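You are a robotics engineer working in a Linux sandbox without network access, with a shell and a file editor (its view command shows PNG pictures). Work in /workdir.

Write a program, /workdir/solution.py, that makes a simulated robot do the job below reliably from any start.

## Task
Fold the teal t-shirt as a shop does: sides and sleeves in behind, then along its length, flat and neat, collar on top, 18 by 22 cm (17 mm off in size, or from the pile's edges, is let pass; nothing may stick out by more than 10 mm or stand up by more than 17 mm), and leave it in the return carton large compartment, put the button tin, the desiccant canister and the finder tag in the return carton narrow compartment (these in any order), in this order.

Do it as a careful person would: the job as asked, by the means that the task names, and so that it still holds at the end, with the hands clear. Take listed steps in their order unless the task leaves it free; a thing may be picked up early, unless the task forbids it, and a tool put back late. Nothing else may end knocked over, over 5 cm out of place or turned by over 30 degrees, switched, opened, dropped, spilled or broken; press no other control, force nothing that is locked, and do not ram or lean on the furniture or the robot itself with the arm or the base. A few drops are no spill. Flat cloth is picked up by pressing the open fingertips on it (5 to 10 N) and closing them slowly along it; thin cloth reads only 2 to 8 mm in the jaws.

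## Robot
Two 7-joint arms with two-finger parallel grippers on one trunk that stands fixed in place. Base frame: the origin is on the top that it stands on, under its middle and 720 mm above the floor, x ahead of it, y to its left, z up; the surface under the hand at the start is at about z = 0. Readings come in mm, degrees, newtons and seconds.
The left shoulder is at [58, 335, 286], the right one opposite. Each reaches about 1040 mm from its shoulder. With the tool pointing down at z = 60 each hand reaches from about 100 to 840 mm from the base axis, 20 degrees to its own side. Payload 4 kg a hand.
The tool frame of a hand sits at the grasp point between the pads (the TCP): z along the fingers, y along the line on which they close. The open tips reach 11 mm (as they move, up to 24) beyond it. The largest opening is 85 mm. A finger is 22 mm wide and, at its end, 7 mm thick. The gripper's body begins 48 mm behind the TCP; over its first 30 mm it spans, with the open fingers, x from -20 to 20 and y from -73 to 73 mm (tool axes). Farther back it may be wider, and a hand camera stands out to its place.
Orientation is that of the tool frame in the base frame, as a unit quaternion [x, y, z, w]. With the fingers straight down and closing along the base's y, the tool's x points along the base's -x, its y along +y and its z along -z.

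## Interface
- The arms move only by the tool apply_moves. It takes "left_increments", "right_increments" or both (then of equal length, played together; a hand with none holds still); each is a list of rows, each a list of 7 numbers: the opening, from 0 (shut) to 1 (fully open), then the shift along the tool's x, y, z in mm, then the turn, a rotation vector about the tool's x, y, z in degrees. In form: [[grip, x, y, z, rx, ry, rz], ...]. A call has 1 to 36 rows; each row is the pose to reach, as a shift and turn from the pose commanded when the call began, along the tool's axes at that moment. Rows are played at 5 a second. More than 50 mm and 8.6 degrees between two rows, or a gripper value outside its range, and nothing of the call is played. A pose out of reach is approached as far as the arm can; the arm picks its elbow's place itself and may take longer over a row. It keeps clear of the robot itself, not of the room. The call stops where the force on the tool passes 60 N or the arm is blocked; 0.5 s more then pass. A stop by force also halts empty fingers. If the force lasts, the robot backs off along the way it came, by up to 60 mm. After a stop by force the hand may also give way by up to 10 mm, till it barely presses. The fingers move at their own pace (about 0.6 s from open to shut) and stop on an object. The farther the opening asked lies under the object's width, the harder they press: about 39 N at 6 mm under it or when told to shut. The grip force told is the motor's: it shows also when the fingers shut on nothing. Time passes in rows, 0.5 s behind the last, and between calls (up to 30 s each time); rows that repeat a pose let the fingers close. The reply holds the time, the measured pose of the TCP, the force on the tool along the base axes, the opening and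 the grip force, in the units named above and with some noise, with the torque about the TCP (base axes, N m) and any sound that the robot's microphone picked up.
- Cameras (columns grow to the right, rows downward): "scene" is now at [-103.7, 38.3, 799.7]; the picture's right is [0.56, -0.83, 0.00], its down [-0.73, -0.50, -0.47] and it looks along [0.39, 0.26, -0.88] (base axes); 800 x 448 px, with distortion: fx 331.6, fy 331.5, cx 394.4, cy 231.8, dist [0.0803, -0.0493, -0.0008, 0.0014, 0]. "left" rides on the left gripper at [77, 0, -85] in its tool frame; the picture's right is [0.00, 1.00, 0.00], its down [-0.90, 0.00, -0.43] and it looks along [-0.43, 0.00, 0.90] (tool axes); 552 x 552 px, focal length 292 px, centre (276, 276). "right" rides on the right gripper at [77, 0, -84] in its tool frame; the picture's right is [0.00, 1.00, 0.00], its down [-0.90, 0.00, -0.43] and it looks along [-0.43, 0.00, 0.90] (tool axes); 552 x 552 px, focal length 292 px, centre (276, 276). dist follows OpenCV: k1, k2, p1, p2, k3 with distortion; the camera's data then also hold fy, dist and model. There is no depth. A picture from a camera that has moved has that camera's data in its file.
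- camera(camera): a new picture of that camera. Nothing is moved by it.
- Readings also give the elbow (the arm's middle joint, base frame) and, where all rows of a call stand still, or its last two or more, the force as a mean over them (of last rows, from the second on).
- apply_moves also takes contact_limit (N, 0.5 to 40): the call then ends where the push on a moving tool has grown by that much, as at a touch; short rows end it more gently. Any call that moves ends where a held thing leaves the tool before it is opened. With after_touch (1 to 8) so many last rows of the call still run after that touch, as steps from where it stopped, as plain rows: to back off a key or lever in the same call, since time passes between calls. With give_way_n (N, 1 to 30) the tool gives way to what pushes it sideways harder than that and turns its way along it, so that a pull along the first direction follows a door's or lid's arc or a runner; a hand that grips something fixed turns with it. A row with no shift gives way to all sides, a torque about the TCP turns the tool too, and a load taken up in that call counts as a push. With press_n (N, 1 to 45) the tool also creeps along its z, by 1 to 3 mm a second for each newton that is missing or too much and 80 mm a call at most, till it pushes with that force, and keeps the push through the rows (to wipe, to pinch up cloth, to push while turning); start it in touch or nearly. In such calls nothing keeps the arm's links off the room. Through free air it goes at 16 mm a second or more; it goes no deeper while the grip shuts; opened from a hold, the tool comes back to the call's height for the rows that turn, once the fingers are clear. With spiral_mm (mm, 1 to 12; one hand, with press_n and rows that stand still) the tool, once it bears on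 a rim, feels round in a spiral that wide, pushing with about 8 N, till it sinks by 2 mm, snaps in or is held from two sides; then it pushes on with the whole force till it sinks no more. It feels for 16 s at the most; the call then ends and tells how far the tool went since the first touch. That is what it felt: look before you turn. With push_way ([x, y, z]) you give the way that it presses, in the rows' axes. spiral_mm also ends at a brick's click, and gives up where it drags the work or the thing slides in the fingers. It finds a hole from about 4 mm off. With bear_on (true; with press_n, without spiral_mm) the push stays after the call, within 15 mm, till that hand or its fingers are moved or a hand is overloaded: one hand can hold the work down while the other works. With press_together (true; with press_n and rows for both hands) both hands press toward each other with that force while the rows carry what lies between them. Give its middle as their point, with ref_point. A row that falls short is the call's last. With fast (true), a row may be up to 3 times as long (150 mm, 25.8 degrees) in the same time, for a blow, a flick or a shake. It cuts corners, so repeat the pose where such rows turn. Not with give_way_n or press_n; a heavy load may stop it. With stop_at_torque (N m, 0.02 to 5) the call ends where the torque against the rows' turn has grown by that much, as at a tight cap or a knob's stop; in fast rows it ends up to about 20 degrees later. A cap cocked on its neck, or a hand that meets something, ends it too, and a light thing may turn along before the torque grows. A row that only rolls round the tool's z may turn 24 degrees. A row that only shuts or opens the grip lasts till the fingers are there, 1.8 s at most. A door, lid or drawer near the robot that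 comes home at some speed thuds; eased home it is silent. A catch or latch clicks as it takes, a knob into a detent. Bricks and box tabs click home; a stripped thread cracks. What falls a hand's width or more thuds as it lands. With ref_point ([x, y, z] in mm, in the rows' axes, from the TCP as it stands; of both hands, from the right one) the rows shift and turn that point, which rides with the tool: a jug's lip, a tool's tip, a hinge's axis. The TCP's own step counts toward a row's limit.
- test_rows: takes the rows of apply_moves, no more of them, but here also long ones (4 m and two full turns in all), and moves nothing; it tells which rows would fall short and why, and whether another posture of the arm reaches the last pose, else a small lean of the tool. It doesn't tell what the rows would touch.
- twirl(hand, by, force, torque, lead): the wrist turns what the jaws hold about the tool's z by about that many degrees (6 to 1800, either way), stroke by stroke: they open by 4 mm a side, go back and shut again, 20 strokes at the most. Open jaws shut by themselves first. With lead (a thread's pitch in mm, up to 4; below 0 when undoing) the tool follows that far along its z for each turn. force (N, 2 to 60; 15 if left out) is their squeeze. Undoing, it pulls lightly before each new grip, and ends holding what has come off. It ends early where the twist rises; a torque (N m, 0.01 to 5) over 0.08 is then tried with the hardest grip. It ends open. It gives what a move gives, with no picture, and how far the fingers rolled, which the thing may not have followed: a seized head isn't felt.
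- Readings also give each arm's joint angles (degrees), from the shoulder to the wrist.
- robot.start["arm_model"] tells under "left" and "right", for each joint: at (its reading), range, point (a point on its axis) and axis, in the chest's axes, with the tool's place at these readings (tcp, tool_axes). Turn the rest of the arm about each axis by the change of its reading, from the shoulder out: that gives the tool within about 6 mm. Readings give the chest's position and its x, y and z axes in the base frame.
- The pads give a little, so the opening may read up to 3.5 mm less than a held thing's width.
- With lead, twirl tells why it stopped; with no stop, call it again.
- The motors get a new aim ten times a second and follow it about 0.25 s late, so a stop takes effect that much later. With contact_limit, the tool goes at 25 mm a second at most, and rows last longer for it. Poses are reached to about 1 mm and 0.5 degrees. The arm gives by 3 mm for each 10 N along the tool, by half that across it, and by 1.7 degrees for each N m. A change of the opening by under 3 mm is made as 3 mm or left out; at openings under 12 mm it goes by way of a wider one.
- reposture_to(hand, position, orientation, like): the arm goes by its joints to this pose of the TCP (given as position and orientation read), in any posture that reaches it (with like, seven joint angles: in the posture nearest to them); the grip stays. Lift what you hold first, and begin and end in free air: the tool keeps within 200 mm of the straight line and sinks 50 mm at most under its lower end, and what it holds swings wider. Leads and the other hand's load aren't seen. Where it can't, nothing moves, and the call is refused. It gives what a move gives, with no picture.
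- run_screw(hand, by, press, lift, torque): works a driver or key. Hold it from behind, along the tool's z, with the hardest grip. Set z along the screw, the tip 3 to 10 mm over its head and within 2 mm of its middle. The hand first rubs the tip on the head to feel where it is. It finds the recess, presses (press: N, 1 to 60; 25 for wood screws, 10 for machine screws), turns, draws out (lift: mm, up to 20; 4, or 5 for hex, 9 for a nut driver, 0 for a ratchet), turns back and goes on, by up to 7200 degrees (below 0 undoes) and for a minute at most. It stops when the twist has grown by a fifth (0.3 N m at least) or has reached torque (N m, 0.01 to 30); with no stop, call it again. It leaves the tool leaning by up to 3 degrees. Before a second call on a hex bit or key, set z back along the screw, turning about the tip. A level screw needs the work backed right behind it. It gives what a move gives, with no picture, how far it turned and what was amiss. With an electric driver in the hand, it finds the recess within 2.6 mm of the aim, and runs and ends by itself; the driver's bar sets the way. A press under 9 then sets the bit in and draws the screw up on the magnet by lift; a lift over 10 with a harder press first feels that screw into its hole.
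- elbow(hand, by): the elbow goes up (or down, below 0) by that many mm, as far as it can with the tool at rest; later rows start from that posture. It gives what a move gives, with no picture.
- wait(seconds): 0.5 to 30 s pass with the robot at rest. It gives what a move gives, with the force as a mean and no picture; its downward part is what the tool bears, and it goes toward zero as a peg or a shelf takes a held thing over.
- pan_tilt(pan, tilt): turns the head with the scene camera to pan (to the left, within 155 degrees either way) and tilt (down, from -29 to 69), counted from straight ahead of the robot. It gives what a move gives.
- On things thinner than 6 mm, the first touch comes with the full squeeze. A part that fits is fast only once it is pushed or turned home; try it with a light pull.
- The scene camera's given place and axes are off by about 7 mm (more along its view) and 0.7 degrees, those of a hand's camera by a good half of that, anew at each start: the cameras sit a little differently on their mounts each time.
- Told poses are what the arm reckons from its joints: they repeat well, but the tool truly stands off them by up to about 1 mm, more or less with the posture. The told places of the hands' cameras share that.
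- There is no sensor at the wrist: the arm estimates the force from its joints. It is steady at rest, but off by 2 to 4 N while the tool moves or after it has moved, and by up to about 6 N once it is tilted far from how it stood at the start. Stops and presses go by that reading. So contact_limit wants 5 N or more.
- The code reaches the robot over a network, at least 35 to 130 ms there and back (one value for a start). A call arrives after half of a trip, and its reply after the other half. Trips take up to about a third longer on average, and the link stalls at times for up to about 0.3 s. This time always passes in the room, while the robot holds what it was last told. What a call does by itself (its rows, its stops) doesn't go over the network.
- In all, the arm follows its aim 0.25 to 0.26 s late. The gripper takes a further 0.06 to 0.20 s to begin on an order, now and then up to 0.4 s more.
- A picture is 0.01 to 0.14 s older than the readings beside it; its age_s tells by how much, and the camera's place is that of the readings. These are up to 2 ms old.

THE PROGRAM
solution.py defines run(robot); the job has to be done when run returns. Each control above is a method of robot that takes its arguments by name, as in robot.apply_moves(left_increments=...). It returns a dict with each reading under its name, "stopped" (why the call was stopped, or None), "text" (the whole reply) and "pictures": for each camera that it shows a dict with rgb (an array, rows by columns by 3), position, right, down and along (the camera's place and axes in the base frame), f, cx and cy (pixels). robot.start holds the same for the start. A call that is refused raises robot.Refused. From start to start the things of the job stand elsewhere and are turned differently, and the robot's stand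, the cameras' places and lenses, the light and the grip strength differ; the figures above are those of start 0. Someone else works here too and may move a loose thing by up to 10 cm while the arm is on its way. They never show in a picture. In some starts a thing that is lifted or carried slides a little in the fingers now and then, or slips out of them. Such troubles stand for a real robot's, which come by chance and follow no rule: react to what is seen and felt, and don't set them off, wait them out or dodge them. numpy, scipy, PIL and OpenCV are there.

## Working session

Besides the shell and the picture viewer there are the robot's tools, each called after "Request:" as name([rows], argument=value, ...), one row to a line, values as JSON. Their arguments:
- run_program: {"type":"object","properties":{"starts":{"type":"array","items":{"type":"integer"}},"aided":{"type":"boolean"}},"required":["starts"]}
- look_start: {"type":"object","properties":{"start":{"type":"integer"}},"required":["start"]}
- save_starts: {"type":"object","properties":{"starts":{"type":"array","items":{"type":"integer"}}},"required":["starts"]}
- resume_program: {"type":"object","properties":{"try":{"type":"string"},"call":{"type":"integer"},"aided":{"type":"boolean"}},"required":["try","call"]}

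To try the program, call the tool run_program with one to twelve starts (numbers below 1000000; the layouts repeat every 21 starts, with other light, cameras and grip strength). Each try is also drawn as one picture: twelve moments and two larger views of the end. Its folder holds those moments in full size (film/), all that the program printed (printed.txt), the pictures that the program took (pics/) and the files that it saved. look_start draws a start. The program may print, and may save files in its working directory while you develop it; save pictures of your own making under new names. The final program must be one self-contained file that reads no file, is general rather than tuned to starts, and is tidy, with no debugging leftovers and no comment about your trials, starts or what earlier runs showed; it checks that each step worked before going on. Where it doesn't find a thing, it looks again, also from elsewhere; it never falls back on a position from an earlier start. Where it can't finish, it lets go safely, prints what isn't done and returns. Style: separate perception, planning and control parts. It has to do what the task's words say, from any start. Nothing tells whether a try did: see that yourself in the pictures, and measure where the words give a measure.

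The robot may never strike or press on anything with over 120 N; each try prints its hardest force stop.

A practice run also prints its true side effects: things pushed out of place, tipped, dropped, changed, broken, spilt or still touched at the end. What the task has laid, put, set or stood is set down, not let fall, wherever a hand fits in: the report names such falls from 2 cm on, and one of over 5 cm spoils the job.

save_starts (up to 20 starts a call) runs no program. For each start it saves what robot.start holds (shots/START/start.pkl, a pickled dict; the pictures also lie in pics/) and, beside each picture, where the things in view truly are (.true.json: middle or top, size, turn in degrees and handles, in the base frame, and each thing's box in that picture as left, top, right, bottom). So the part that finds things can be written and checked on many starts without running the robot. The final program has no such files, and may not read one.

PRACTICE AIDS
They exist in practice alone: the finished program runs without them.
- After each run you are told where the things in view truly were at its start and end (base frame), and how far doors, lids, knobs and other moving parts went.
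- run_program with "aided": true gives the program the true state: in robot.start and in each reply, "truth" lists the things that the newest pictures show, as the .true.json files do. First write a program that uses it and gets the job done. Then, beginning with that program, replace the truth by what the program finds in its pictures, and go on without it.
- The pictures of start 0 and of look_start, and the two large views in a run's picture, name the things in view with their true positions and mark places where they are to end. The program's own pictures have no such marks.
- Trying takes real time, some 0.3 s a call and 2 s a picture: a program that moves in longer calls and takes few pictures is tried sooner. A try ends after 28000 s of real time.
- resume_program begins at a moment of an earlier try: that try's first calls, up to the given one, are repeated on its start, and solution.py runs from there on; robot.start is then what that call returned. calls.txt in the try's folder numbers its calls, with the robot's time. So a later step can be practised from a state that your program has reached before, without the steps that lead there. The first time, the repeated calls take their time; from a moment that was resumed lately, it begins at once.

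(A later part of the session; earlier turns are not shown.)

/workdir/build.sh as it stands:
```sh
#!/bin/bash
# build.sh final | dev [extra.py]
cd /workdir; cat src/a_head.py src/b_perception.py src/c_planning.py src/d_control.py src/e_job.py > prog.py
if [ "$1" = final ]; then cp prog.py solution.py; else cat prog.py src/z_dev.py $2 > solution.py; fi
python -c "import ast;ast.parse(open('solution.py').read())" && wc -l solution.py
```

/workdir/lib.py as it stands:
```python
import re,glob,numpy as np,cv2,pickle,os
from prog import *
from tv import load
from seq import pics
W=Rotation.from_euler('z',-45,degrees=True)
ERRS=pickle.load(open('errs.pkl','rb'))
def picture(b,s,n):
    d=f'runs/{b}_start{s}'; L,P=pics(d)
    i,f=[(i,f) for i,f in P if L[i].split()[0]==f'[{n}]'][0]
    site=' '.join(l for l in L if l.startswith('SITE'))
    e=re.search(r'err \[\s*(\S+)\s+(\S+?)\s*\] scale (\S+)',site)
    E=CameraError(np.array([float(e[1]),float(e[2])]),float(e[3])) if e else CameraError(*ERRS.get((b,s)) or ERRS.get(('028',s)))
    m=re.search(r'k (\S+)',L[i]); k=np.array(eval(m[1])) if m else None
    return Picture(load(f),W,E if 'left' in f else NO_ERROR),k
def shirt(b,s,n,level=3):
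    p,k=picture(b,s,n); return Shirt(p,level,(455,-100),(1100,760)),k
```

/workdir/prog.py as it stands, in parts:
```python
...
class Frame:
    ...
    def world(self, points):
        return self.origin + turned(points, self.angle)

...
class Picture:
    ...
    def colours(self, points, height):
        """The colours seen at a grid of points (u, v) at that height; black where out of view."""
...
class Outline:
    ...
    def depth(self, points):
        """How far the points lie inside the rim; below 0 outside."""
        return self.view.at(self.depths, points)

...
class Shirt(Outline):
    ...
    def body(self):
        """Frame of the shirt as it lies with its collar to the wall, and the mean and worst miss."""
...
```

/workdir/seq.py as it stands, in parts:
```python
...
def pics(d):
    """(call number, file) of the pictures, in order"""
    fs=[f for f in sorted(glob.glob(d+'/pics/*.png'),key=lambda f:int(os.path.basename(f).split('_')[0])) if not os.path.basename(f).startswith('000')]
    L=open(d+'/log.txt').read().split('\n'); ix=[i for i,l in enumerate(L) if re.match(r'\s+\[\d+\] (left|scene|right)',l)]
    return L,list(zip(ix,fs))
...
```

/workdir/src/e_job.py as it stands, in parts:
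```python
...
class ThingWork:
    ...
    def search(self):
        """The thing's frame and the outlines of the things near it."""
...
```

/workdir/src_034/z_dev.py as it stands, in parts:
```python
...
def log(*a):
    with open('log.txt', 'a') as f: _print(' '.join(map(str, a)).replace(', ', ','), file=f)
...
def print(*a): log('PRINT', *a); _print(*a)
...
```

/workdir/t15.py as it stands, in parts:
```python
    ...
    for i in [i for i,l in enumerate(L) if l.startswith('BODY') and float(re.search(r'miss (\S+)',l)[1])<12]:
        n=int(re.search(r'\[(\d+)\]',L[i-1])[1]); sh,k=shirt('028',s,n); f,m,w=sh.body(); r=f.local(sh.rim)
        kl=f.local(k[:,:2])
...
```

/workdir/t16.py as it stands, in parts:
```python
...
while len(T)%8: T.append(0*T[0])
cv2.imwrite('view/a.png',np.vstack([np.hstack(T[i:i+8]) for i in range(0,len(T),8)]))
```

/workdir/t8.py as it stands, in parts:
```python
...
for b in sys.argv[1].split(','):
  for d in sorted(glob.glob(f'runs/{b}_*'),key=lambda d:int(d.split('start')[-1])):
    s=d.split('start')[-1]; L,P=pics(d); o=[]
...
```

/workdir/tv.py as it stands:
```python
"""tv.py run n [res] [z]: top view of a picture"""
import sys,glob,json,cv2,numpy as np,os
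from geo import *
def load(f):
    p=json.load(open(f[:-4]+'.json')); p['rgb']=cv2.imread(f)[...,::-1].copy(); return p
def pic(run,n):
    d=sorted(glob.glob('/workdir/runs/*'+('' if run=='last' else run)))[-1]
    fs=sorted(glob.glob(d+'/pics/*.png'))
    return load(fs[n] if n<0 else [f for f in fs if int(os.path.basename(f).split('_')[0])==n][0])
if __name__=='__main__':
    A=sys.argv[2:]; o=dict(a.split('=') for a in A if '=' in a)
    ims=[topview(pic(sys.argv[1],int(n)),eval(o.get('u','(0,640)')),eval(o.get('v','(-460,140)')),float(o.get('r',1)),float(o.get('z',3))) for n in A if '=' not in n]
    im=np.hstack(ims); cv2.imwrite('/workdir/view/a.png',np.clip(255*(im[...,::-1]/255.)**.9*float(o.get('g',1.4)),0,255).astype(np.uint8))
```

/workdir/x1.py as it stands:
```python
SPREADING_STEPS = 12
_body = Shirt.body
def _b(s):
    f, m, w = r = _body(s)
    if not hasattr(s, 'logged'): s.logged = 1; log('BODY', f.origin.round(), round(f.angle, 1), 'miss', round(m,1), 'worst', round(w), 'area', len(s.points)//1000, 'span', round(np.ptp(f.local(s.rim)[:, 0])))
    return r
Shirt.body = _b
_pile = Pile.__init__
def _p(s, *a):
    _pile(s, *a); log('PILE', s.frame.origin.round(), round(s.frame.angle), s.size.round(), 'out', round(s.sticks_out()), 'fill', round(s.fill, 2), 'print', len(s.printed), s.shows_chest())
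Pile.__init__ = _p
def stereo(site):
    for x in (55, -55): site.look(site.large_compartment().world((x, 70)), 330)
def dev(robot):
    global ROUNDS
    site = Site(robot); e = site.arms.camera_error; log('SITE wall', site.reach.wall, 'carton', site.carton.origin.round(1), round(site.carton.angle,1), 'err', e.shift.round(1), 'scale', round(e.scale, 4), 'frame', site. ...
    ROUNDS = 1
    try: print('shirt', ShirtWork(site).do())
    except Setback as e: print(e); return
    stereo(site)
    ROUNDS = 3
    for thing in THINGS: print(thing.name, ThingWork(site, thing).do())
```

Request:
run_program(starts=[24,25,26,27,28,29,30,31,32,33,34,35], aided=true)

```text
start 24: the program ran to its end; ended at 336 s after 163 calls; force stops 0; side effects: none; picture: runs/035_start24/film.png
truly, at the start (base frame, mm): return carton large compartment top [518.0, 451.0, 4.0], turned -135.0 degrees; teal t-shirt middle [173.0, 160.0, 26.0], its own corners (two of the hem, then the upper outer ends) [[175.0, 141.0, 1.0], [212.0, 197.0, 1.0], [235.0, 232.0, 5.0], [135.0, 68.0, 1.0]], the middle of its top edge [277.0, 210.0, 1.0], 24% lying open; button tin middle [286.0, 427.0, 10.0], turned -46.0 degrees; return carton narrow compartment top [402.0, 567.0, 4.0], turned -135.0 degrees; desiccant canister middle [271.0, 532.0, 17.0], turned -151.0 degrees; finder tag middle [427.0, 702.0, 11.0], turned 90.0 degrees
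truly, at the end (base frame, mm): return carton large compartment top [518.0, 451.0, 4.0], turned -135.0 degrees; teal t-shirt middle [523.0, 444.0, 15.0], its own corners (two of the hem, then the upper outer ends) [[429.0, 502.0, 13.0], [472.0, 554.0, 14.0], [459.0, 409.0, 21.0], [551.0, 488.0, 13.0]], the middle of its top edge [452.0, 521.0, 12.0], 27% lying open; button tin middle [358.0, 516.0, 14.0], turned -91.0 degrees; return carton narrow compartment top [402.0, 567.0, 4.0], turned -135.0 degrees; desiccant canister middle [455.0, 610.0, 21.0], turned 163.0 degrees; finder tag middle [407.0, 566.0, 15.0], turned 135.0 degrees; return carton middle [496.0, 473.0, 18.0], turned -135.0 degrees
t-shirt: side folded at [84. 85. 85. 83.]
t-shirt: side folded at [84. 84. 82. 79.]
t-shirt: folded to [179. 229.]
t-shirt: pile of 182 by 216 mm, 5 mm stick out
shirt True
button tin True
desiccant canister True
finder tag True

start 25: the program ran to its end; ended at 336 s after 175 calls; force stops 0; side effects: none; picture: runs/035_start25/film.png
truly, at the start (base frame, mm): return carton large compartment top [518.0, 451.0, 4.0], turned -135.0 degrees; teal t-shirt middle [135.0, 116.0, 26.0], its own corners (two of the hem, then the upper outer ends) [[139.0, 97.0, 1.0], [172.0, 156.0, 1.0], [192.0, 192.0, 5.0], [104.0, 22.0, 1.0]], the middle of its top edge [235.0, 173.0, 1.0], 24% lying open; button tin middle [231.0, 425.0, 10.0], turned -98.0 degrees; return carton narrow compartment top [402.0, 566.0, 4.0], turned -135.0 degrees; desiccant canister middle [288.0, 590.0, 17.0], turned -158.0 degrees; finder tag middle [438.0, 716.0, 11.0], turned -11.0 degrees; return carton middle [496.0, 472.0, 18.0], turned -135.0 degrees
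truly, at the end (base frame, mm): return carton large compartment top [518.0, 451.0, 4.0], turned -135.0 degrees; teal t-shirt middle [512.0, 453.0, 15.0], its own corners (two of the hem, then the upper outer ends) [[420.0, 508.0, 15.0], [461.0, 546.0, 14.0], [474.0, 434.0, 17.0], [524.0, 509.0, 13.0]], the middle of its top edge [432.0, 520.0, 12.0], 27% lying open; button tin middle [358.0, 518.0, 14.0], turned -161.0 degrees; return carton narrow compartment top [402.0, 567.0, 4.0], turned -135.0 degrees; desiccant canister middle [455.0, 614.0, 17.0], turned 87.0 degrees; finder tag middle [408.0, 568.0, 15.0], turned -45.0 degrees; return carton middle [496.0, 472.0, 18.0], turned -135.0 degrees
t-shirt: side folded at [87. 86. 88. 89.]
t-shirt: side folded at [87. 85. 82. 80.]
t-shirt: folded to [184. 229.]
t-shirt: pile of 187 by 221 mm, 10 mm stick out
shirt True
button tin True
desiccant canister: stopped in row 4 (left hand): the held thing left the tool; the commanded pose is now the measured one
desiccant canister True
finder tag True

start 26: the program ran to its end; ended at 276 s after 138 calls; force stops 0; side effects: none; picture: runs/035_start26/film.png
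truly, at the start (base frame, mm): return carton large compartment top [518.0, 451.0, 4.0], turned -135.0 degrees; teal t-shirt middle [221.0, 153.0, 26.0], its own corners (two of the hem, then the upper outer ends) [[213.0, 136.0, 1.0], [273.0, 164.0, 1.0], [311.0, 183.0, 5.0], [141.0, 94.0, 1.0]], the middle of its top edge [336.0, 142.0, 1.0], 24% lying open; button tin middle [236.0, 480.0, 10.0], turned -165.0 degrees; return carton narrow compartment top [402.0, 567.0, 4.0], turned -135.0 degrees; desiccant canister middle [254.0, 564.0, 17.0], turned -132.0 degrees; finder tag middle [394.0, 708.0, 11.0], turned 61.0 degrees; return carton middle [496.0, 473.0, 18.0], turned -135.0 degrees
truly, at the end (base frame, mm): return carton large compartment top [518.0, 451.0, 4.0], turned -135.0 degrees; teal t-shirt middle [372.0, 64.0, 3.0], its own corners (two of the hem, then the upper outer ends) [[106.0, 106.0, 2.0], [321.0, 332.0, 12.0], [622.0, 150.0, 12.0], [276.0, -187.0, 6.0]], the middle of its top edge [510.0, -74.0, 2.0], 98% lying open; button tin middle [236.0, 480.0, 10.0], turned -165.0 degrees; return carton narrow compartment top [402.0, 567.0, 4.0], turned -135.0 degrees; desiccant canister middle [254.0, 564.0, 17.0], turned -132.0 degrees; finder tag middle [394.0, 708.0, 11.0], turned 61.0 degrees; return carton middle [496.0, 473.0, 18.0], turned -135.0 degrees
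truly, parts that move: power unit switch turns from -14 (shut) to 14 (open) degrees: -14 at the start, -14 to -14 on the way, -14 at the end
t-shirt: the t-shirt would not lie flat
the t-shirt could not be folded

start 27: the program ran to its end; ended at 278 s after 127 calls; force stops 0; side effects: none; picture: runs/035_start27/film.png
truly, at the start (base frame, mm): return carton large compartment top [518.0, 451.0, 4.0], turned -135.0 degrees; teal t-shirt middle [221.0, 209.0, 26.0], its own corners (two of the hem, then the upper outer ends) [[223.0, 191.0, 1.0], [261.0, 246.0, 1.0], [284.0, 281.0, 5.0], [181.0, 118.0, 1.0]], the middle of its top edge [325.0, 258.0, 1.0], 24% lying open; button tin middle [284.0, 584.0, 10.0], turned 64.0 degrees; return carton narrow compartment top [402.0, 567.0, 4.0], turned -135.0 degrees; desiccant canister middle [368.0, 623.0, 17.0], turned -152.0 degrees; finder tag middle [400.0, 688.0, 11.0], turned -67.0 degrees
truly, at the end (base frame, mm): return carton large compartment top [518.0, 451.0, 4.0], turned -135.0 degrees; teal t-shirt middle [364.0, 64.0, 3.0], its own corners (two of the hem, then the upper outer ends) [[108.0, 125.0, 2.0], [301.0, 322.0, 2.0], [612.0, 164.0, 12.0], [276.0, -183.0, 14.0]], the middle of its top edge [502.0, -67.0, 2.0], 97% lying open; button tin middle [284.0, 584.0, 10.0], turned 64.0 degrees; return carton narrow compartment top [402.0, 567.0, 4.0], turned -135.0 degrees; desiccant canister middle [368.0, 623.0, 17.0], turned -152.0 degrees; finder tag middle [400.0, 688.0, 11.0], turned -67.0 degrees; return carton middle [496.0, 473.0, 18.0], turned -135.0 degrees
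t-shirt: the t-shirt would not lie flat
the t-shirt could not be folded

start 28: the program ran to its end; ended at 543 s after 223 calls; force stops 0; side effects: none; picture: runs/035_start28/film.png
truly, at the start (base frame, mm): return carton large compartment top [447.0, 380.0, 4.0], turned -135.0 degrees; teal t-shirt middle [144.0, 123.0, 26.0], its own corners (two of the hem, then the upper outer ends) [[142.0, 104.0, 1.0], [189.0, 151.0, 1.0], [219.0, 181.0, 5.0], [89.0, 40.0, 1.0]], the middle of its top edge [255.0, 151.0, 1.0], 24% lying open; button tin middle [169.0, 479.0, 10.0], turned 78.0 degrees; return carton narrow compartment top [332.0, 496.0, 4.0], turned -135.0 degrees; desiccant canister middle [248.0, 532.0, 17.0], turned 8.0 degrees; finder tag middle [340.0, 614.0, 11.0], turned 57.0 degrees
truly, at the end (base frame, mm): return carton large compartment top [447.0, 380.0, 4.0], turned -135.0 degrees; teal t-shirt middle [279.0, 67.0, 9.0], its own corners (two of the hem, then the upper outer ends) [[336.0, -145.0, 4.0], [497.0, 114.0, 6.0], [347.0, 291.0, 10.0], [120.0, -104.0, 11.0]], the middle of its top edge [321.0, 33.0, 7.0], 59% lying open; button tin middle [169.0, 479.0, 10.0], turned 78.0 degrees; return carton narrow compartment top [332.0, 496.0, 4.0], turned -135.0 degrees; desiccant canister middle [248.0, 532.0, 17.0], turned 8.0 degrees; finder tag middle [340.0, 614.0, 11.0], turned 57.0 degrees; return carton middle [426.0, 402.0, 18.0], turned -135.0 degrees
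truly, parts that move: power unit switch turns from -14 (shut) to 14 (open) degrees: -14 at the start, -14 to -14 on the way, -14 at the end
t-shirt: the fingers would come too near to the carton
t-shirt: the fingers would come too near to the carton
t-shirt: the t-shirt would not lie flat
the t-shirt could not be folded

start 29: the program ran to its end; ended at 262 s after 125 calls; force stops 0; side effects: none; picture: runs/035_start29/film.png
truly, at the start (base frame, mm): return carton large compartment top [518.0, 451.0, 4.0], turned -135.0 degrees; teal t-shirt middle [162.0, 138.0, 26.0], its own corners (two of the hem, then the upper outer ends) [[164.0, 120.0, 1.0], [201.0, 176.0, 1.0], [223.0, 211.0, 5.0], [125.0, 46.0, 1.0]], the middle of its top edge [265.0, 189.0, 1.0], 24% lying open; button tin middle [199.0, 445.0, 10.0], turned 42.0 degrees; return carton narrow compartment top [402.0, 566.0, 4.0], turned -135.0 degrees; desiccant canister middle [356.0, 660.0, 17.0], turned 83.0 degrees; finder tag middle [406.0, 685.0, 11.0], turned 41.0 degrees
truly, at the end (base frame, mm): return carton large compartment top [518.0, 451.0, 4.0], turned -135.0 degrees; teal t-shirt middle [338.0, 101.0, 7.0], its own corners (two of the hem, then the upper outer ends) [[160.0, 239.0, 16.0], [201.0, 278.0, 17.0], [377.0, -11.0, 17.0], [443.0, 56.0, 23.0]], the middle of its top edge [475.0, -40.0, 2.0], 48% lying open; button tin middle [199.0, 445.0, 10.0], turned 42.0 degrees; return carton narrow compartment top [402.0, 566.0, 4.0], turned -135.0 degrees; desiccant canister middle [356.0, 660.0, 17.0], turned 83.0 degrees; finder tag middle [406.0, 685.0, 11.0], turned 41.0 degrees; return carton middle [496.0, 472.0, 18.0], turned -135.0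 degrees
t-shirt: side folded at [87. 85. 86. 86.]
t-shirt: side folded at [80. 78. 74. 73.]
t-shirt: the side fold is off its line
the t-shirt could not be folded

start 30: the program ran to its end; ended at 334 s after 165 calls; force stops 0; side effects: none; picture: runs/035_start30/film.png
truly, at the start (base frame, mm): return carton large compartment top [518.0, 451.0, 4.0], turned -135.0 degrees; teal t-shirt middle [218.0, 227.0, 26.0], its own corners (two of the hem, then the upper outer ends) [[219.0, 209.0, 1.0], [261.0, 260.0, 1.0], [287.0, 293.0, 5.0], [171.0, 140.0, 1.0]], the middle of its top edge [327.0, 267.0, 1.0], 24% lying open; button tin middle [224.0, 490.0, 10.0], turned -41.0 degrees; return carton narrow compartment top [402.0, 567.0, 4.0], turned -135.0 degrees; desiccant canister middle [291.0, 594.0, 17.0], turned 165.0 degrees; finder tag middle [399.0, 714.0, 11.0], turned -52.0 degrees
truly, at the end (base frame, mm): return carton large compartment top [518.0, 451.0, 4.0], turned -135.0 degrees; teal t-shirt middle [515.0, 446.0, 15.0], its own corners (two of the hem, then the upper outer ends) [[421.0, 500.0, 19.0], [465.0, 533.0, 14.0], [466.0, 416.0, 17.0], [536.0, 492.0, 13.0]], the middle of its top edge [443.0, 524.0, 14.0], 25% lying open; button tin middle [358.0, 517.0, 14.0], turned -130.0 degrees; return carton narrow compartment top [402.0, 567.0, 4.0], turned -135.0 degrees; desiccant canister middle [454.0, 612.0, 21.0], turned 117.0 degrees; finder tag middle [406.0, 567.0, 15.0], turned -45.0 degrees; return carton middle [496.0, 473.0, 18.0], turned -135.0 degrees
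t-shirt: side folded at [84. 86. 88. 89.]
t-shirt: side folded at [87. 86. 83. 81.]
t-shirt: folded to [182. 233.]
t-shirt: pile of 178 by 219 mm, 9 mm stick out
shirt True
button tin True
desiccant canister True
finder tag True

start 31: the program ran to its end; ended at 340 s after 162 calls; force stops 0; side effects: none; picture: runs/035_start31/film.png
truly, at the start (base frame, mm): return carton large compartment top [518.0, 451.0, 4.0], turned -135.0 degrees; teal t-shirt middle [199.0, 129.0, 26.0], its own corners (two of the hem, then the upper outer ends) [[202.0, 110.0, 1.0], [235.0, 168.0, 1.0], [256.0, 205.0, 5.0], [167.0, 35.0, 1.0]], the middle of its top edge [299.0, 185.0, 1.0], 24% lying open; button tin middle [246.0, 443.0, 10.0], turned -29.0 degrees; return carton narrow compartment top [402.0, 567.0, 4.0], turned -135.0 degrees; desiccant canister middle [252.0, 525.0, 17.0], turned -61.0 degrees; finder tag middle [419.0, 700.0, 11.0], turned -47.0 degrees
truly, at the end (base frame, mm): return carton large compartment top [518.0, 451.0, 4.0], turned -135.0 degrees; teal t-shirt middle [513.0, 461.0, 14.0], its own corners (two of the hem, then the upper outer ends) [[398.0, 505.0, 19.0], [467.0, 565.0, 24.0], [465.0, 422.0, 19.0], [534.0, 508.0, 13.0]], the middle of its top edge [450.0, 526.0, 22.0], 28% lying open; button tin middle [357.0, 517.0, 14.0], turned 60.0 degrees; return carton narrow compartment top [402.0, 567.0, 4.0], turned -135.0 degrees; desiccant canister middle [453.0, 615.0, 21.0], turned -106.0 degrees; finder tag middle [407.0, 568.0, 15.0], turned -45.0 degrees; return carton middle [496.0, 473.0, 18.0], turned -135.0 degrees
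t-shirt: side folded at [88. 91. 92. 91.]
t-shirt: side folded at [87. 87. 85. 81.]
t-shirt: folded to [189. 223.]
t-shirt: pile of 189 by 214 mm, 2 mm stick out
shirt True
button tin True
desiccant canister True
finder tag True

start 32: the program ran to its end; ended at 399 s after 199 calls; force stops 0; side effects: none; picture: runs/035_start32/film.png
truly, at the start (base frame, mm): return carton large compartment top [518.0, 451.0, 4.0], turned -135.0 degrees; teal t-shirt middle [176.0, 159.0, 26.0], its own corners (two of the hem, then the upper outer ends) [[180.0, 140.0, 1.0], [211.0, 199.0, 1.0], [231.0, 236.0, 5.0], [147.0, 64.0, 1.0]], the middle of its top edge [274.0, 218.0, 1.0], 24% lying open; button tin middle [214.0, 514.0, 10.0], turned -49.0 degrees; return carton narrow compartment top [402.0, 566.0, 4.0], turned -135.0 degrees; desiccant canister middle [289.0, 559.0, 17.0], turned -44.0 degrees; finder tag middle [426.0, 700.0, 11.0], turned 155.0 degrees
truly, at the end (base frame, mm): return carton large compartment top [518.0, 451.0, 4.0], turned -135.0 degrees; teal t-shirt middle [528.0, 450.0, 15.0], its own corners (two of the hem, then the upper outer ends) [[426.0, 502.0, 13.0], [487.0, 543.0, 20.0], [474.0, 412.0, 18.0], [558.0, 494.0, 13.0]], the middle of its top edge [462.0, 517.0, 19.0], 26% lying open; button tin middle [357.0, 517.0, 14.0], turned 41.0 degrees; return carton narrow compartment top [402.0, 567.0, 4.0], turned -135.0 degrees; desiccant canister middle [456.0, 611.0, 21.0], turned -89.0 degrees; finder tag middle [405.0, 567.0, 15.0], turned 134.0 degrees; return carton middle [496.0, 472.0, 18.0], turned -135.0 degrees
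t-shirt: side folded at [89. 88. 86. 84.]
t-shirt: side folded at [87. 86. 85. 80.]
t-shirt: folded to [184. 228.]
t-shirt: pile of 180 by 214 mm, 2 mm stick out
shirt True
button tin True
desiccant canister True
finder tag True

start 33: the program ran to its end; ended at 318 s after 162 calls; force stops 0; side effects: none; picture: runs/035_start33/film.png
truly, at the start (base frame, mm): return carton large compartment top [518.0, 451.0, 4.0], turned -135.0 degrees; teal t-shirt middle [218.0, 131.0, 26.0], its own corners (two of the hem, then the upper outer ends) [[212.0, 113.0, 1.0], [269.0, 147.0, 1.0], [305.0, 168.0, 5.0], [144.0, 65.0, 1.0]], the middle of its top edge [333.0, 130.0, 1.0], 24% lying open; button tin middle [265.0, 533.0, 10.0], turned -174.0 degrees; return carton narrow compartment top [402.0, 566.0, 4.0], turned -135.0 degrees; desiccant canister middle [328.0, 626.0, 17.0], turned 35.0 degrees; finder tag middle [402.0, 676.0, 11.0], turned -170.0 degrees; return carton middle [496.0, 472.0, 18.0], turned -135.0 degrees
truly, at the end (base frame, mm): return carton large compartment top [518.0, 451.0, 4.0], turned -135.0 degrees; teal t-shirt middle [519.0, 452.0, 14.0], its own corners (two of the hem, then the upper outer ends) [[413.0, 502.0, 14.0], [460.0, 549.0, 19.0], [464.0, 421.0, 18.0], [538.0, 490.0, 13.0]], the middle of its top edge [450.0, 524.0, 16.0], 27% lying open; button tin middle [356.0, 518.0, 14.0], turned 142.0 degrees; return carton narrow compartment top [402.0, 566.0, 4.0], turned -135.0 degrees; desiccant canister middle [454.0, 612.0, 21.0], turned -9.0 degrees; finder tag middle [406.0, 568.0, 15.0], turned 135.0 degrees; return carton middle [496.0, 472.0, 18.0], turned -135.0 degrees
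t-shirt: side folded at [88. 88. 87. 87.]
t-shirt: side folded at [87. 87. 85. 83.]
t-shirt: folded to [190. 227.]
the right arm keeps its posture: it found no way there; nothing moved
t-shirt: pile of 184 by 209 mm, 2 mm stick out
shirt True
button tin True
desiccant canister True
finder tag True

start 34: the program ran to its end; ended at 387 s after 198 calls; force stops 0; side effects: none; picture: runs/035_start34/film.png
truly, at the start (base frame, mm): return carton large compartment top [518.0, 451.0, 4.0], turned -135.0 degrees; teal t-shirt middle [201.0, 180.0, 26.0], its own corners (two of the hem, then the upper outer ends) [[205.0, 162.0, 1.0], [237.0, 220.0, 1.0], [257.0, 257.0, 5.0], [170.0, 86.0, 1.0]], the middle of its top edge [301.0, 238.0, 1.0], 24% lying open; button tin middle [207.0, 470.0, 10.0], turned -178.0 degrees; return carton narrow compartment top [402.0, 567.0, 4.0], turned -135.0 degrees; desiccant canister middle [297.0, 578.0, 17.0], turned -133.0 degrees; finder tag middle [383.0, 692.0, 11.0], turned -44.0 degrees
truly, at the end (base frame, mm): return carton large compartment top [518.0, 451.0, 4.0], turned -135.0 degrees; teal t-shirt middle [511.0, 454.0, 15.0], its own corners (two of the hem, then the upper outer ends) [[415.0, 506.0, 15.0], [456.0, 551.0, 14.0], [453.0, 426.0, 18.0], [538.0, 503.0, 13.0]], the middle of its top edge [436.0, 528.0, 12.0], 26% lying open; button tin middle [356.0, 522.0, 14.0], turned 92.0 degrees; return carton narrow compartment top [402.0, 567.0, 4.0], turned -135.0 degrees; desiccant canister middle [456.0, 614.0, 21.0], turned -178.0 degrees; finder tag middle [407.0, 569.0, 15.0], turned -45.0 degrees; return carton middle [496.0, 473.0, 18.0], turned -135.0 degrees
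t-shirt: side folded at [92. 90. 88. 89.]
t-shirt: side folded at [89. 88. 84. 79.]
t-shirt: folded to [186. 233.]
t-shirt: pile of 182 by 217 mm, 8 mm stick out
shirt True
button tin True
desiccant canister True
finder tag True

start 35: the program ran to its end; ended at 328 s after 168 calls; force stops 0; side effects: none; picture: runs/035_start35/film.png
truly, at the start (base frame, mm): return carton large compartment top [518.0, 451.0, 4.0], turned -135.0 degrees; teal t-shirt middle [223.0, 164.0, 26.0], its own corners (two of the hem, then the upper outer ends) [[228.0, 146.0, 1.0], [255.0, 207.0, 1.0], [273.0, 246.0, 5.0], [200.0, 68.0, 1.0]], the middle of its top edge [317.0, 230.0, 1.0], 24% lying open; button tin middle [208.0, 350.0, 10.0], turned -98.0 degrees; return carton narrow compartment top [402.0, 567.0, 4.0], turned -135.0 degrees; desiccant canister middle [350.0, 625.0, 17.0], turned -64.0 degrees; finder tag middle [401.0, 692.0, 11.0], turned -77.0 degrees
truly, at the end (base frame, mm): return carton large compartment top [518.0, 451.0, 4.0], turned -135.0 degrees; teal t-shirt middle [519.0, 452.0, 15.0], its own corners (two of the hem, then the upper outer ends) [[398.0, 504.0, 17.0], [473.0, 551.0, 16.0], [463.0, 419.0, 23.0], [547.0, 504.0, 14.0]], the middle of its top edge [466.0, 514.0, 18.0], 27% lying open; button tin middle [355.0, 517.0, 14.0], turned -143.0 degrees; return carton narrow compartment top [402.0, 567.0, 4.0], turned -135.0 degrees; desiccant canister middle [455.0, 611.0, 21.0], turned -109.0 degrees; finder tag middle [405.0, 567.0, 15.0], turned -46.0 degrees; return carton middle [496.0, 473.0, 18.0], turned -135.0 degrees
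t-shirt: side folded at [84. 86. 87. 89.]
t-shirt: side folded at [88. 86. 83. 79.]
t-shirt: folded to [185. 224.]
the right arm keeps its posture: it found no way there; nothing moved
t-shirt: pile of 191 by 218 mm, 9 mm stick out
shirt True
button tin True
desiccant canister True
finder tag True
```

```bash
cd /workdir; cat > pl.py <<'E'
"""pl.py batch [only=]: mat pile, landed pile, final pile (close) of each start"""
import sys,re,glob,cv2,numpy as np,prog as S
from lib import *
o=dict(a.split('=') for a in sys.argv[2:] if '=' in a); R=[]; b=sys.argv[1]; z=float(o.get('z',1))
for d in sorted(glob.glob(f'runs/{b}_*'),key=lambda d:int(d.split('start')[-1])):
    s=int(d.split('start')[-1])
    if 'only' in o and str(s) not in o['only'].split(','): continue
    L,P=pics(d); T=[]
    for i,f in P:
        if not (i+1<len(L) and L[i+1].startswith('PILE')): continue
        n=int(L[i].split()[0][1:-1]); c=np.array(re.search(r'PILE \[\s*(\S+)\s+(\S+?)\s*\]',L[i+1]).groups(),float)
        p,k=picture(b,s,n); g=np.dstack(np.meshgrid(np.arange(-115,115,1/z),np.arange(135,-135,-1/z)))+c
        im=p.colours(g,16)[...,::-1]; im=np.clip(im*150/np.median(im[...,1]),0,255).astype(np.uint8).copy()
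        if k is not None:
            for j,q in enumerate(k): cv2.circle(im,(int((q[0]-c[0]+115)*z),int((135-q[1]+c[1])*z)),3,(0,0,255) if j<2 else (255,255,255),1)
        m=re.search(r'top \S+',L[i]); cv2.putText(im,f"{s}:{n} "+(m[0] if m else ''),(3,14),0,.5,(0,255,255)); T.append(im)
    T=[T[i] for i in eval(o.get('c','range(len(T))')) if i<len(T)] if T else T
    R+=T
k=int(o.get('k',6))
while len(R)%k: R.append(0*R[0])
cv2.imwrite('view/a.png',np.vstack([np.hstack(R[i:i+k]) for i in range(0,len(R),k)]))
E
./build.sh dev x1.py; rm -f view/a.png; python pl.py 035 z=1.3
```

```text
1343 solution.py
```

View /workdir/view/a.png

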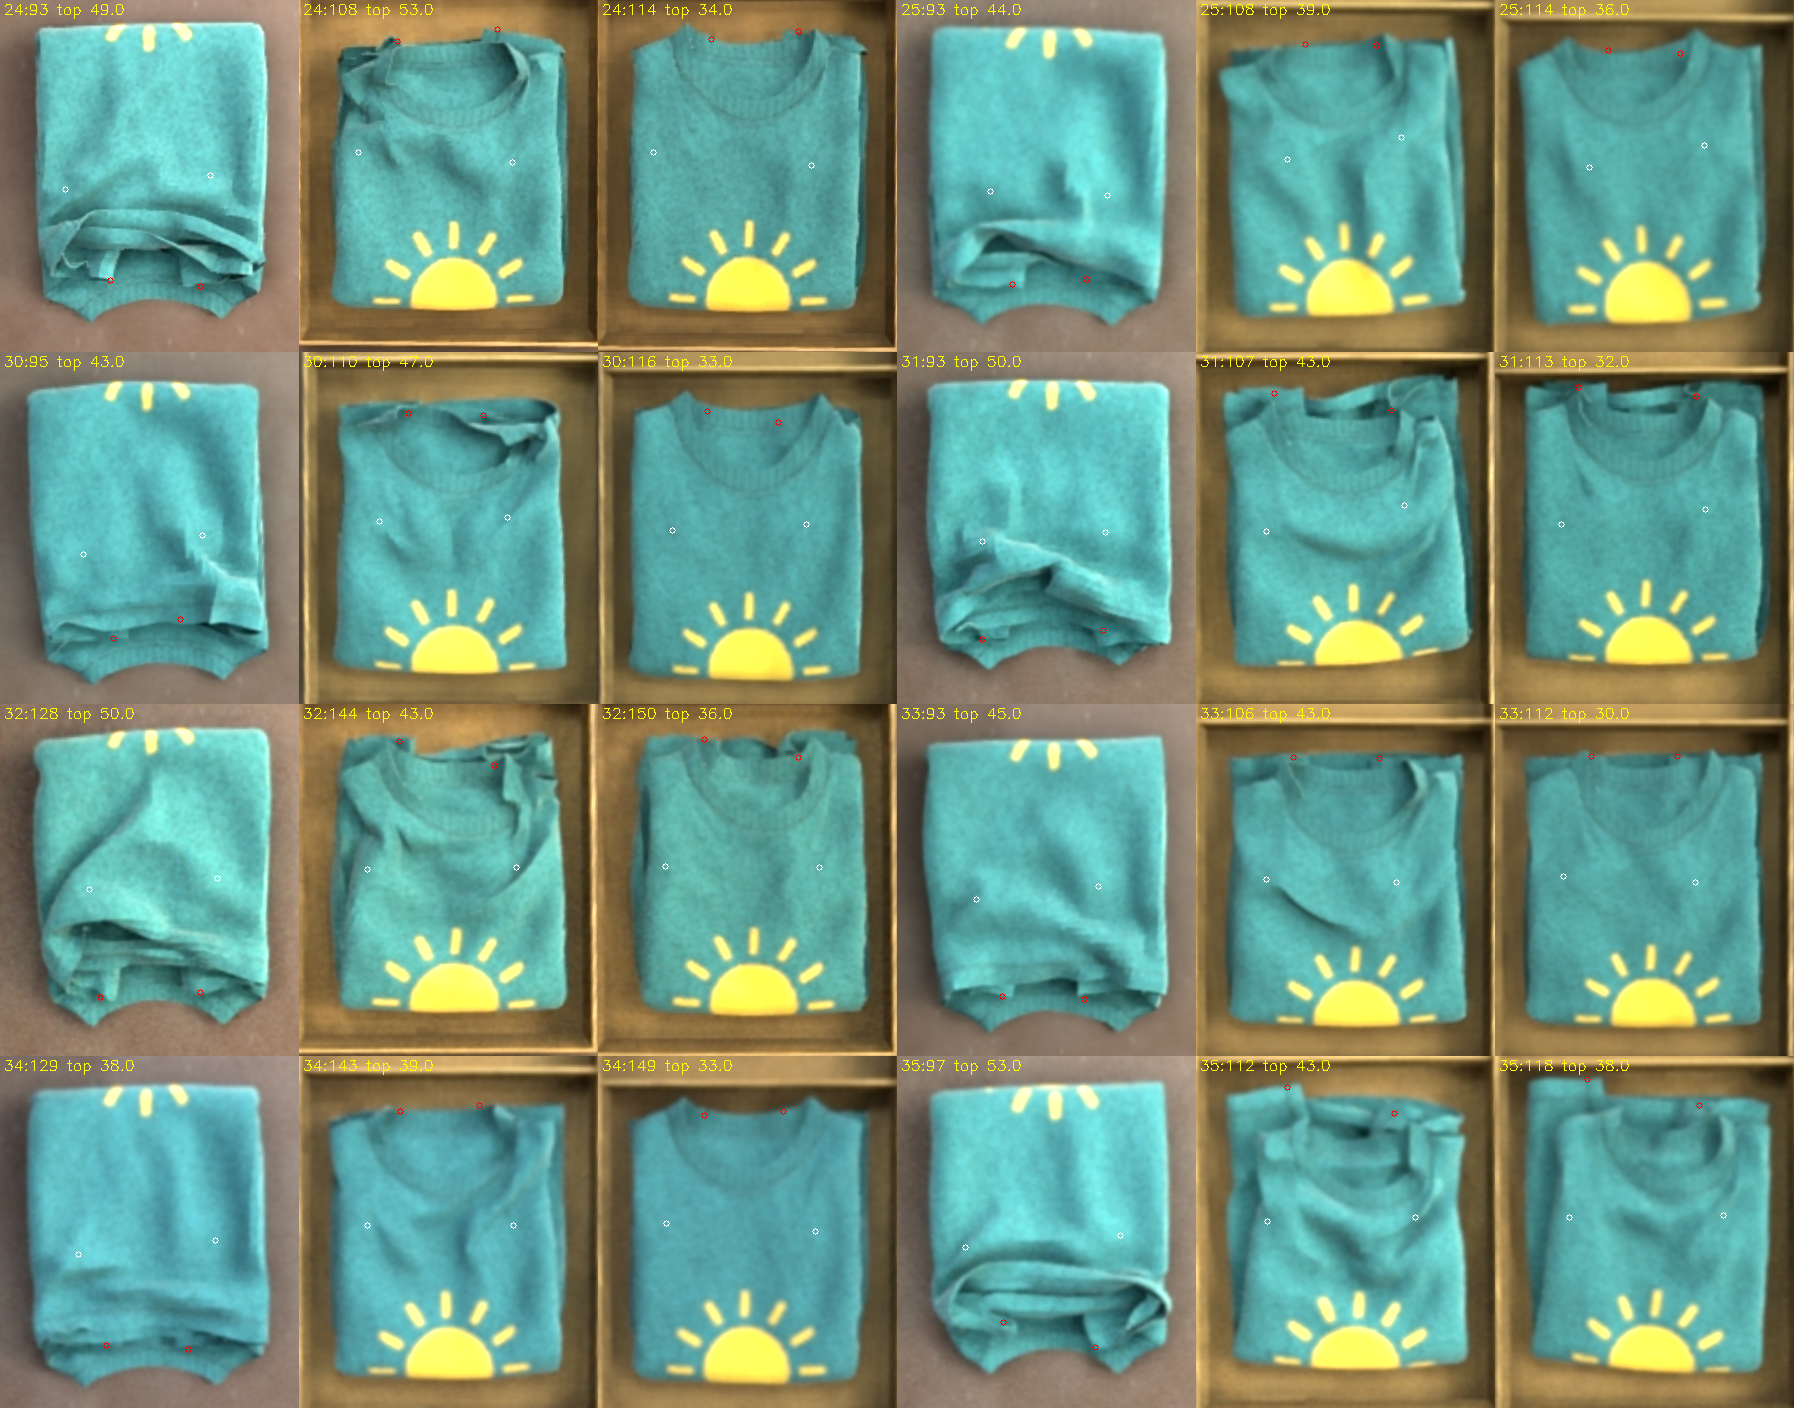

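```bash
cd /workdir && for s in 26 27 28 29 32 34; do echo "== $s"; grep -E "BODY|PRINT|\] (pinch|draw)<" runs/035_start$s/log.txt | awk '/BODY/{printf "\n%s", $0; next} /PRINT/{printf " {%s}", $0; next} {split($4,a,"<"); if(a[2]!=p && a[2]!="") printf " >%s%s", a[2], $1; p=a[2]}' | sed 's/BODY //'; echo; done; cat seq.py
```

```text
== 26

[184.  69.] 36.6 miss 96.6 worst 188 area 32 span 213 >pull_out[18
[241. -65.] 22.9 miss 41.5 worst 136 area 85 span 423 >lay_by_side[36
[373.  52.] -1.6 miss 10.0 worst 33 area 136 span 476 >draw_out[49
[370.   4.] -3.5 miss 10.8 worst 28 area 135 span 477
[292.  15.] 1.2 miss 9.9 worst 28 area 137 span 481
[310.  62.] 0.0 miss 9.4 worst 25 area 137 span 478
[366.  63.] -0.2 miss 9.2 worst 22 area 137 span 481
[362.  -6.] -1.9 miss 9.4 worst 23 area 137 span 480
[299.  12.] -1.0 miss 9.2 worst 25 area 137 span 479
[302.  64.] 1.3 miss 8.5 worst 21 area 138 span 475 >lay_by_side[99
[248.  52.] 0.9 miss 8.6 worst 25 area 137 span 483 >draw_out[116
[245.   3.] 2.8 miss 7.6 worst 18 area 139 span 482 {PRINT t-shirt: the t-shirt would not lie flat} {PRINT the t-shirt could not be folded}
== 27

[178.  49.] 64.7 miss 94.4 worst 184 area 32 span 221 >pull_out[18
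[281. -23.] 10.4 miss 35.4 worst 94 area 94 span 421 >lay_by_side[33
[376.  48.] -4.0 miss 11.8 worst 35 area 136 span 491 >draw_out[46
[360.  10.] -1.5 miss 10.0 worst 35 area 140 span 490
[289.  10.] 1.9 miss 8.0 worst 30 area 142 span 490
[313.  55.] -0.5 miss 7.6 worst 21 area 141 span 485
[369.  64.] -1.7 miss 7.5 worst 23 area 141 span 488
[358.  12.] -1.5 miss 6.7 worst 24 area 143 span 487
[294.   4.] 0.0 miss 6.4 worst 22 area 144 span 488
[299.  52.] 0.8 miss 5.9 worst 18 area 143 span 483 >lay_by_side[99
[365.  42.] -1.5 miss 5.8 worst 15 area 143 span 487 >draw_out[112
[353.  11.] 0.6 miss 4.8 worst 15 area 145 span 488 {PRINT t-shirt: the t-shirt would not lie flat} {PRINT the t-shirt could not be folded}
== 28

[69. 66.] 56.8 miss 90.8 worst 184 area 36 span 221 >pull_out[24
[206. -54.] 22.6 miss 34.5 worst 113 area 98 span 429 {PRINT t-shirt: the fingers would come too near to the carton}
[227. -45.] 15.3 miss 35.1 worst 110 area 98 span 433 {PRINT t-shirt: the fingers would come too near to the carton}
[226. -45.] 15.2 miss 35.0 worst 109 area 98 span 432
[275.  14.] -10.4 miss 67.6 worst 163 area 71 span 404
[269.   4.] -0.1 miss 72.9 worst 170 area 52 span 395
[229.  48.] 23.1 miss 92.2 worst 223 area 33 span 315
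[179. -37.] 31.2 miss 68.3 worst 170 area 63 span 429
[238. -18.] 20.7 miss 57.4 worst 168 area 58 span 402
[249. -81.] 16.1 miss 32.9 worst 139 area 94 span 426
[ 454. -135.] -76.4 miss 30.6 worst 72 area 94 span 270
[276.  -9.] 2.6 miss 54.3 worst 146 area 80 span 466 {PRINT t-shirt: the t-shirt would not lie flat} {PRINT the t-shirt could not be folded}
== 29

[87. 47.] 64.6 miss 94.5 worst 184 area 34 span 221 >pull_out[20
[224. -68.] 21.3 miss 42.8 worst 141 area 84 span 444 >lay_by_side[38
[359.  52.] -0.6 miss 4.1 worst 13 area 144 span 486 >draw_out[51
[353.  20.] -0.4 miss 4.0 worst 13 area 145 span 487
[304.  17.] -0.9 miss 4.1 worst 11 area 145 span 484
[303.  58.] -0.1 miss 3.8 worst 8 area 145 span 484
[356.  58.] 0.1 miss 3.5 worst 9 area 146 span 483
[357.  13.] -0.3 miss 3.3 worst 8 area 146 span 484
[299.  16.] 0.3 miss 3.8 worst 13 area 145 span 484
[303.  58.] -0.2 miss 3.4 worst 9 area 146 span 482 >fold_side[101 {PRINT t-shirt: side folded at [87. 85. 86. 86.]} {PRINT t-shirt: side folded at [80. 78. 74. 73.]} {PRINT t-shirt: the side fold is off its line} {PRINT the t-shirt could not be folded}
== 32

[96. 33.] 72.6 miss 95.3 worst 178 area 33 span 205 >pull_out[20
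[228. -66.] 20.6 miss 40.9 worst 140 area 89 span 443 >lay_by_side[35
[355.  50.] -0.3 miss 7.3 worst 27 area 140 span 484 >draw_out[48
[352.  16.] -0.2 miss 4.6 worst 26 area 146 span 485
[283.  11.] -0.3 miss 4.9 worst 26 area 145 span 483
[295.  56.] 0.7 miss 4.7 worst 22 area 145 span 481
[352.  52.] 1.2 miss 3.5 worst 14 area 147 span 482
[361.  15.] -0.9 miss 3.9 worst 14 area 148 span 486
[292.  15.] 1.0 miss 3.4 worst 17 area 148 span 488
[300.  57.] -0.4 miss 3.3 worst 15 area 147 span 483 >fold_side[104 {PRINT t-shirt: side folded at [89. 88. 86. 84.]} {PRINT t-shirt: side folded at [87. 86. 85. 80.]} >fold_length[119 {PRINT t-shirt: folded to [184. 228.]} >carry[134 {PRINT t-shirt: pile of 180 by 214 mm,2 mm stick out} {PRINT shirt True} {PRINT button tin True} {PRINT desiccant canister True} {PRINT finder tag True}
== 34

[136.  33.] 71.9 miss 92.5 worst 185 area 35 span 215 >pull_out[21
[241. -57.] 22.9 miss 42.8 worst 148 area 86 span 452 >lay_by_side[39
[360.  51.] -0.5 miss 5.3 worst 24 area 144 span 495 >draw_out[53
[366.  17.] -2.5 miss 5.5 worst 24 area 145 span 493
[296.  24.] 2.7 miss 4.9 worst 20 area 146 span 498
[305.  62.] -0.9 miss 3.8 worst 15 area 147 span 495
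[354.  62.] 0.1 miss 2.1 worst 7 area 149 span 496
[352.  16.] 0.1 miss 1.8 worst 5 area 149 span 496
[305.  16.] -0.1 miss 2.4 worst 7 area 149 span 495
[304.  60.] 0.9 miss 1.5 worst 5 area 149 span 494 >fold_side[105 {PRINT t-shirt: side folded at [92. 90. 88. 89.]} {PRINT t-shirt: side folded at [89. 88. 84. 79.]} >fold_length[119 {PRINT t-shirt: folded to [186. 233.]} >carry[133 {PRINT t-shirt: pile of 182 by 217 mm,8 mm stick out} {PRINT shirt True} {PRINT button tin True} {PRINT desiccant canister True} {PRINT finder tag True}
"""seq.py batch [only=..] [r=res] [n=max]: the surveys of each run in a row, labelled with the step that followed"""
import sys,glob,re,os,cv2,numpy as np
from geo import *
from tv import load
o=dict(a.split('=') for a in sys.argv[2:] if '=' in a); res=float(o.get('r',3.2)); rows=[]
def pics(d):
    """(call number, file) of the pictures, in order"""
    fs=[f for f in sorted(glob.glob(d+'/pics/*.png'),key=lambda f:int(os.path.basename(f).split('_')[0])) if not os.path.basename(f).startswith('000')]
    L=open(d+'/log.txt').read().split('\n'); ix=[i for i,l in enumerate(L) if re.match(r'\s+\[\d+\] (left|scene|right)',l)]
    return L,list(zip(ix,fs))
if __name__=='__main__':
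  for d in sorted(glob.glob(f'runs/{sys.argv[1]}_*'),key=lambda d:int(d.split('start')[-1])):
    s=d.split('start')[-1]
    if 'only' in o and s not in o['only'].split(','): continue
    L,P=pics(d); T=[]
    for i,f in P:
        pv=' '.join(l for l in L[max(i-4,0):i] if l.startswith('['))
        pv=pv[pv.rfind('look<'):]
        if 'survey' not in pv and 'flatten' not in pv: continue
        nx=' '.join(L[i+1:i+6]); m=re.search(r'lay_by_\w+|draw_hem|pull_out|fold_\w+|see_carton|carry|flatten',nx)
        ur=eval(o.get('u','(0,620)')) if 'flatten' not in pv else tuple(np.array(eval(o.get('u','(0,620)')))+300)
        im=topview(load(f),ur,eval(o.get('v','(-460,120)')),res,3,grid=False)[...,::-1].astype(float); im=np.clip(im*110/np.median(im[im>0]),0,255).astype(np.uint8).copy()
        cv2.putText(im,f"{s}:{L[i].split()[0]}{m.group(0).replace('lay_by_','') if m else ''}",(3,12),0,.42,(0,255,255)); T.append(im)
    rows.append(T[int(o.get('a',0)):int(o.get('n',9))])
  n=max(map(len,rows)); z=0*rows[0][0]; rows=[np.hstack(r+[z]*(n-len(r))) for r in rows]; k=int(o.get('k',1))
  while len(rows)%k: rows.append(0*rows[0])
  cv2.imwrite('view/a.png',np.vstack([np.hstack(rows[i:i+k]) for i in range(0,len(rows),k)]))
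```

```bash
cd /workdir && grep -n "" runs/035_start25/log.txt | sed -n '/PRINT button tin/,/PRINT desiccant canister True/p' | cut -c1-250 | sed 's/| R.*F\[[-0-9,]*\]//; s/k \[\[.*open [0-9.]*//'
```

```text
150:PRINT button tin True
151:[134 1942 t=281.4] look<see_carton 1 L[685,37,358] t-90 l[0,-10] w0.0 F[1,-1,-1]  
152:     [135] left 
153:[136 1946 t=282.9] look<search 4 L[615,187,348] t-90 l[0,-10] w0.0 F[3,0,-2]  
154:     [137] left  but [619,113,14] 0 des [621,214,17] 0 fin [816,197,11] 0 ret [684,-17,18] 0
155:[138 1950 t=285.3] pick_up<dev 8 L[622,215,81] t-42 l[0,0] w48.0 F[1,0,1]  
156:     [139] left  but [619,113,14] 0 des [621,214,17] 0 fin [816,197,11] 0 ret [684,-17,18] 0
157:[140 1952 t=286.1] pick_up<dev 1 L[619,214,52] t-42 l[0,0] w48.0 F[-1,0,-1]  
158:[141 1954 t=288.2] pick_up<dev 1 L[619,214,12] t-41 l[0,0] w48.0 F[1,0,1]  
159:[142 1956 t=289.4] pick_up<dev 3 L[619,214,12] t-41 l[0,0] w26.0 F[2,0,1]  
160:[143 1957 t=290.3] pick_up<dev 2 L[619,214,60] t-41 l[0,0] w26.0 F[0,1,-2]  
161:[144 1959 t=291.5] put_in<dev 8 L[673,174,60] t-61 l[0,0] w0.0 F[-1,-1,1]  stopped in row 4 (left hand): the held thing left the tool; the commanded pose is now the 
162:PRINT desiccant canister: stopped in row 4 (left hand): the held thing left the tool; the commanded pose is now the measured one
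163:[145 1962 t=293.6] open_and_rise<let_go 6 L[673,174,150] t-61 l[0,0] w10.8 F[1,1,-2]  
164:[146 1964 t=295.9] look<see_carton 6 L[684,37,358] t-90 l[0,-10] w0.0 F[1,0,-1]  
165:     [147] left 
166:[148 1968 t=297.4] look<search 4 L[615,187,348] t-90 l[0,-10] w0.0 F[1,1,0]  
167:     [149] left  but [619,113,14] 0 des [663,202,13] 90 fin [816,197,11] 0 ret [684,-17,18] 0
168:[150 1971 t=299.9] pick_up<dev 8 L[664,202,82] t-45 l[0,0] w48.9 F[0,-2,0]  
169:     [151] left  but [619,113,14] 0 des [663,202,13] 90 fin [816,197,11] 0 ret [684,-17,18] 0
170:[152 1973 t=300.7] pick_up<dev 1 L[662,202,52] t-45 l[0,0] w48.9 F[0,0,0]  
171:[153 1975 t=302.8] pick_up<dev 1 L[662,201,12] t-45 l[0,0] w48.9 F[1,0,-2]  
172:[154 1977 t=304.5] pick_up<dev 3 L[662,201,15] t-45 l[0,0] w40.7 F[0,-1,-3]  
173:[155 1978 t=305.4] pick_up<dev 2 L[662,201,63] t-45 l[0,0] w40.7 F[0,3,-1]  
174:[156 1981 t=308.1] put_in<dev 7 L[755,113,63] t-90 l[0,0] w40.7 F[-1,0,-2]  
175:[157 1986 t=310.5] put_in<dev 2 L[755,113,16] t-91 l[0,0] w40.7 F[1,0,2]  
176:[158 1990 t=313.0] open_and_rise<put_in 6 L[756,113,104] t-91 l[0,0] w51.7 F[-1,0,0]  
177:[159 1994 t=315.0] look<see_carton 7 L[684,36,359] t-90 l[0,-10] w0.0 F[1,0,-1]  
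178:     [160] left 
179:PRINT desiccant canister True
```

```bash
cd /workdir && grep -h SITE runs/035_start*/log.txt; cat > t17.py <<'E'
import sys,re,numpy as np,cv2,prog as S
from lib import *
T=[]
for a in sys.argv[2:]:
    s,n=map(int,a.split(':')); b=sys.argv[1]
    L=open(f'runs/{b}_start{s}/log.txt').read().split('\n')
    if n<0: n=[int(re.search(r'\[(\d+)\]',L[i-1])[1]) for i,l in enumerate(L) if l.startswith('BODY')][n]
    sh,k=shirt(b,s,n); f,m,w=sh.body(); v=sh.view
    im=np.dstack([v.blue,v.green,v.red]); im=np.clip(im*110/np.median(v.green[v.seen]),0,255).astype(np.uint8).copy()
    half=np.array([(0,0),S.HEM_CORNER,S.ARMPIT,S.CUFF_FOOT,S.CUFF,S.SHOULDER,S.COLLAR]); P=f.world(np.vstack([half,half[::-1]*(-1,1)]))-v.corner
    cv2.polylines(im,[P.round().astype(np.int32)],True,(0,255,255),1); cv2.polylines(im,[(sh.rim-v.corner).astype(np.int32)],True,(0,0,255),1)
    if k is not None:
        for q in k: cv2.circle(im,tuple((q[:2]-v.corner).astype(int).tolist()),3,(255,255,255),1)
    c=(f.world((0,-215))-v.corner).astype(int)+100; im=np.pad(im,((100,100),(100,100),(0,0)))[c[1]-240:c[1]+240,c[0]-280:c[0]+280][::-1].copy()
    cv2.putText(im,f'{s}:{n} {m:.1f}/{w:.0f}',(3,14),0,.5,(0,255,255)); T.append(im); print(s,n,sh.depth(k[:,:2]).round() if k is not None else '')
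while len(T)%3: T.append(0*T[0])
cv2.imwrite('view/a.png',np.vstack([np.hstack(T[i:i+3]) for i in range(0,len(T),3)]))
E
rm -f view/a.png; python t17.py 035 26:-5 26:-1 27:-5 27:-1 29:-1 34:-1
```

```text
SITE wall -442.0 carton [684.2 -24. ] -0.5 err [-6.  4.] scale 1.0001 frame -45.5
SITE wall -442.0 carton [684.8 -19.9] -0.2 err [0.9 1. ] scale 1.0134 frame -45.0
SITE wall -440.0 carton [684.2  -5.7] 1.1 err [4.3 6. ] scale 0.997 frame -44.0
SITE wall -446.0 carton [686.5 -25.2] -0.3 err [ 4.5 -0.5] scale 0.9935 frame -45.5
SITE wall -450.0 carton [584.  -17.9] 0.2 err [ 2.4 -5.9] scale 1.0059 frame -45.0
SITE wall -440.0 carton [685.9 -17.7] 0.1 err [-5.3 -2.7] scale 1.0111 frame -45.0
SITE wall -446.0 carton [683.8 -11.8] 0.6 err [-0.1  1.8] scale 0.9947 frame -44.5
SITE wall -442.0 carton [685.2 -24.5] -0.1 err [2.1 0.7] scale 1.0072 frame -45.5
SITE wall -444.0 carton [684.  -25.5] -0.1 err [-3.4 -9.5] scale 1.0036 frame -45.5
SITE wall -440.0 carton [684.1 -10.9] 0.6 err [-4.5  1.8] scale 0.9921 frame -44.5
SITE wall -438.0 carton [685.1 -10.8] 0.4 err [-3.   5.2] scale 0.9874 frame -44.5
SITE wall -448.0 carton [683.8 -24.5] 0.0 err [-2.   0.9] scale 1.0049 frame -45.5
26 84 [-8.  2. -8. -2.]
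26 129 [-9. -4. -6. -6.]
27 83 [2. 6. 1. 4.]
27 118 [-1. -2.  4.  3.]
29 100 [-3. -1. -1.  1.]
34 104 [-1.  4.  1.  2.]
```

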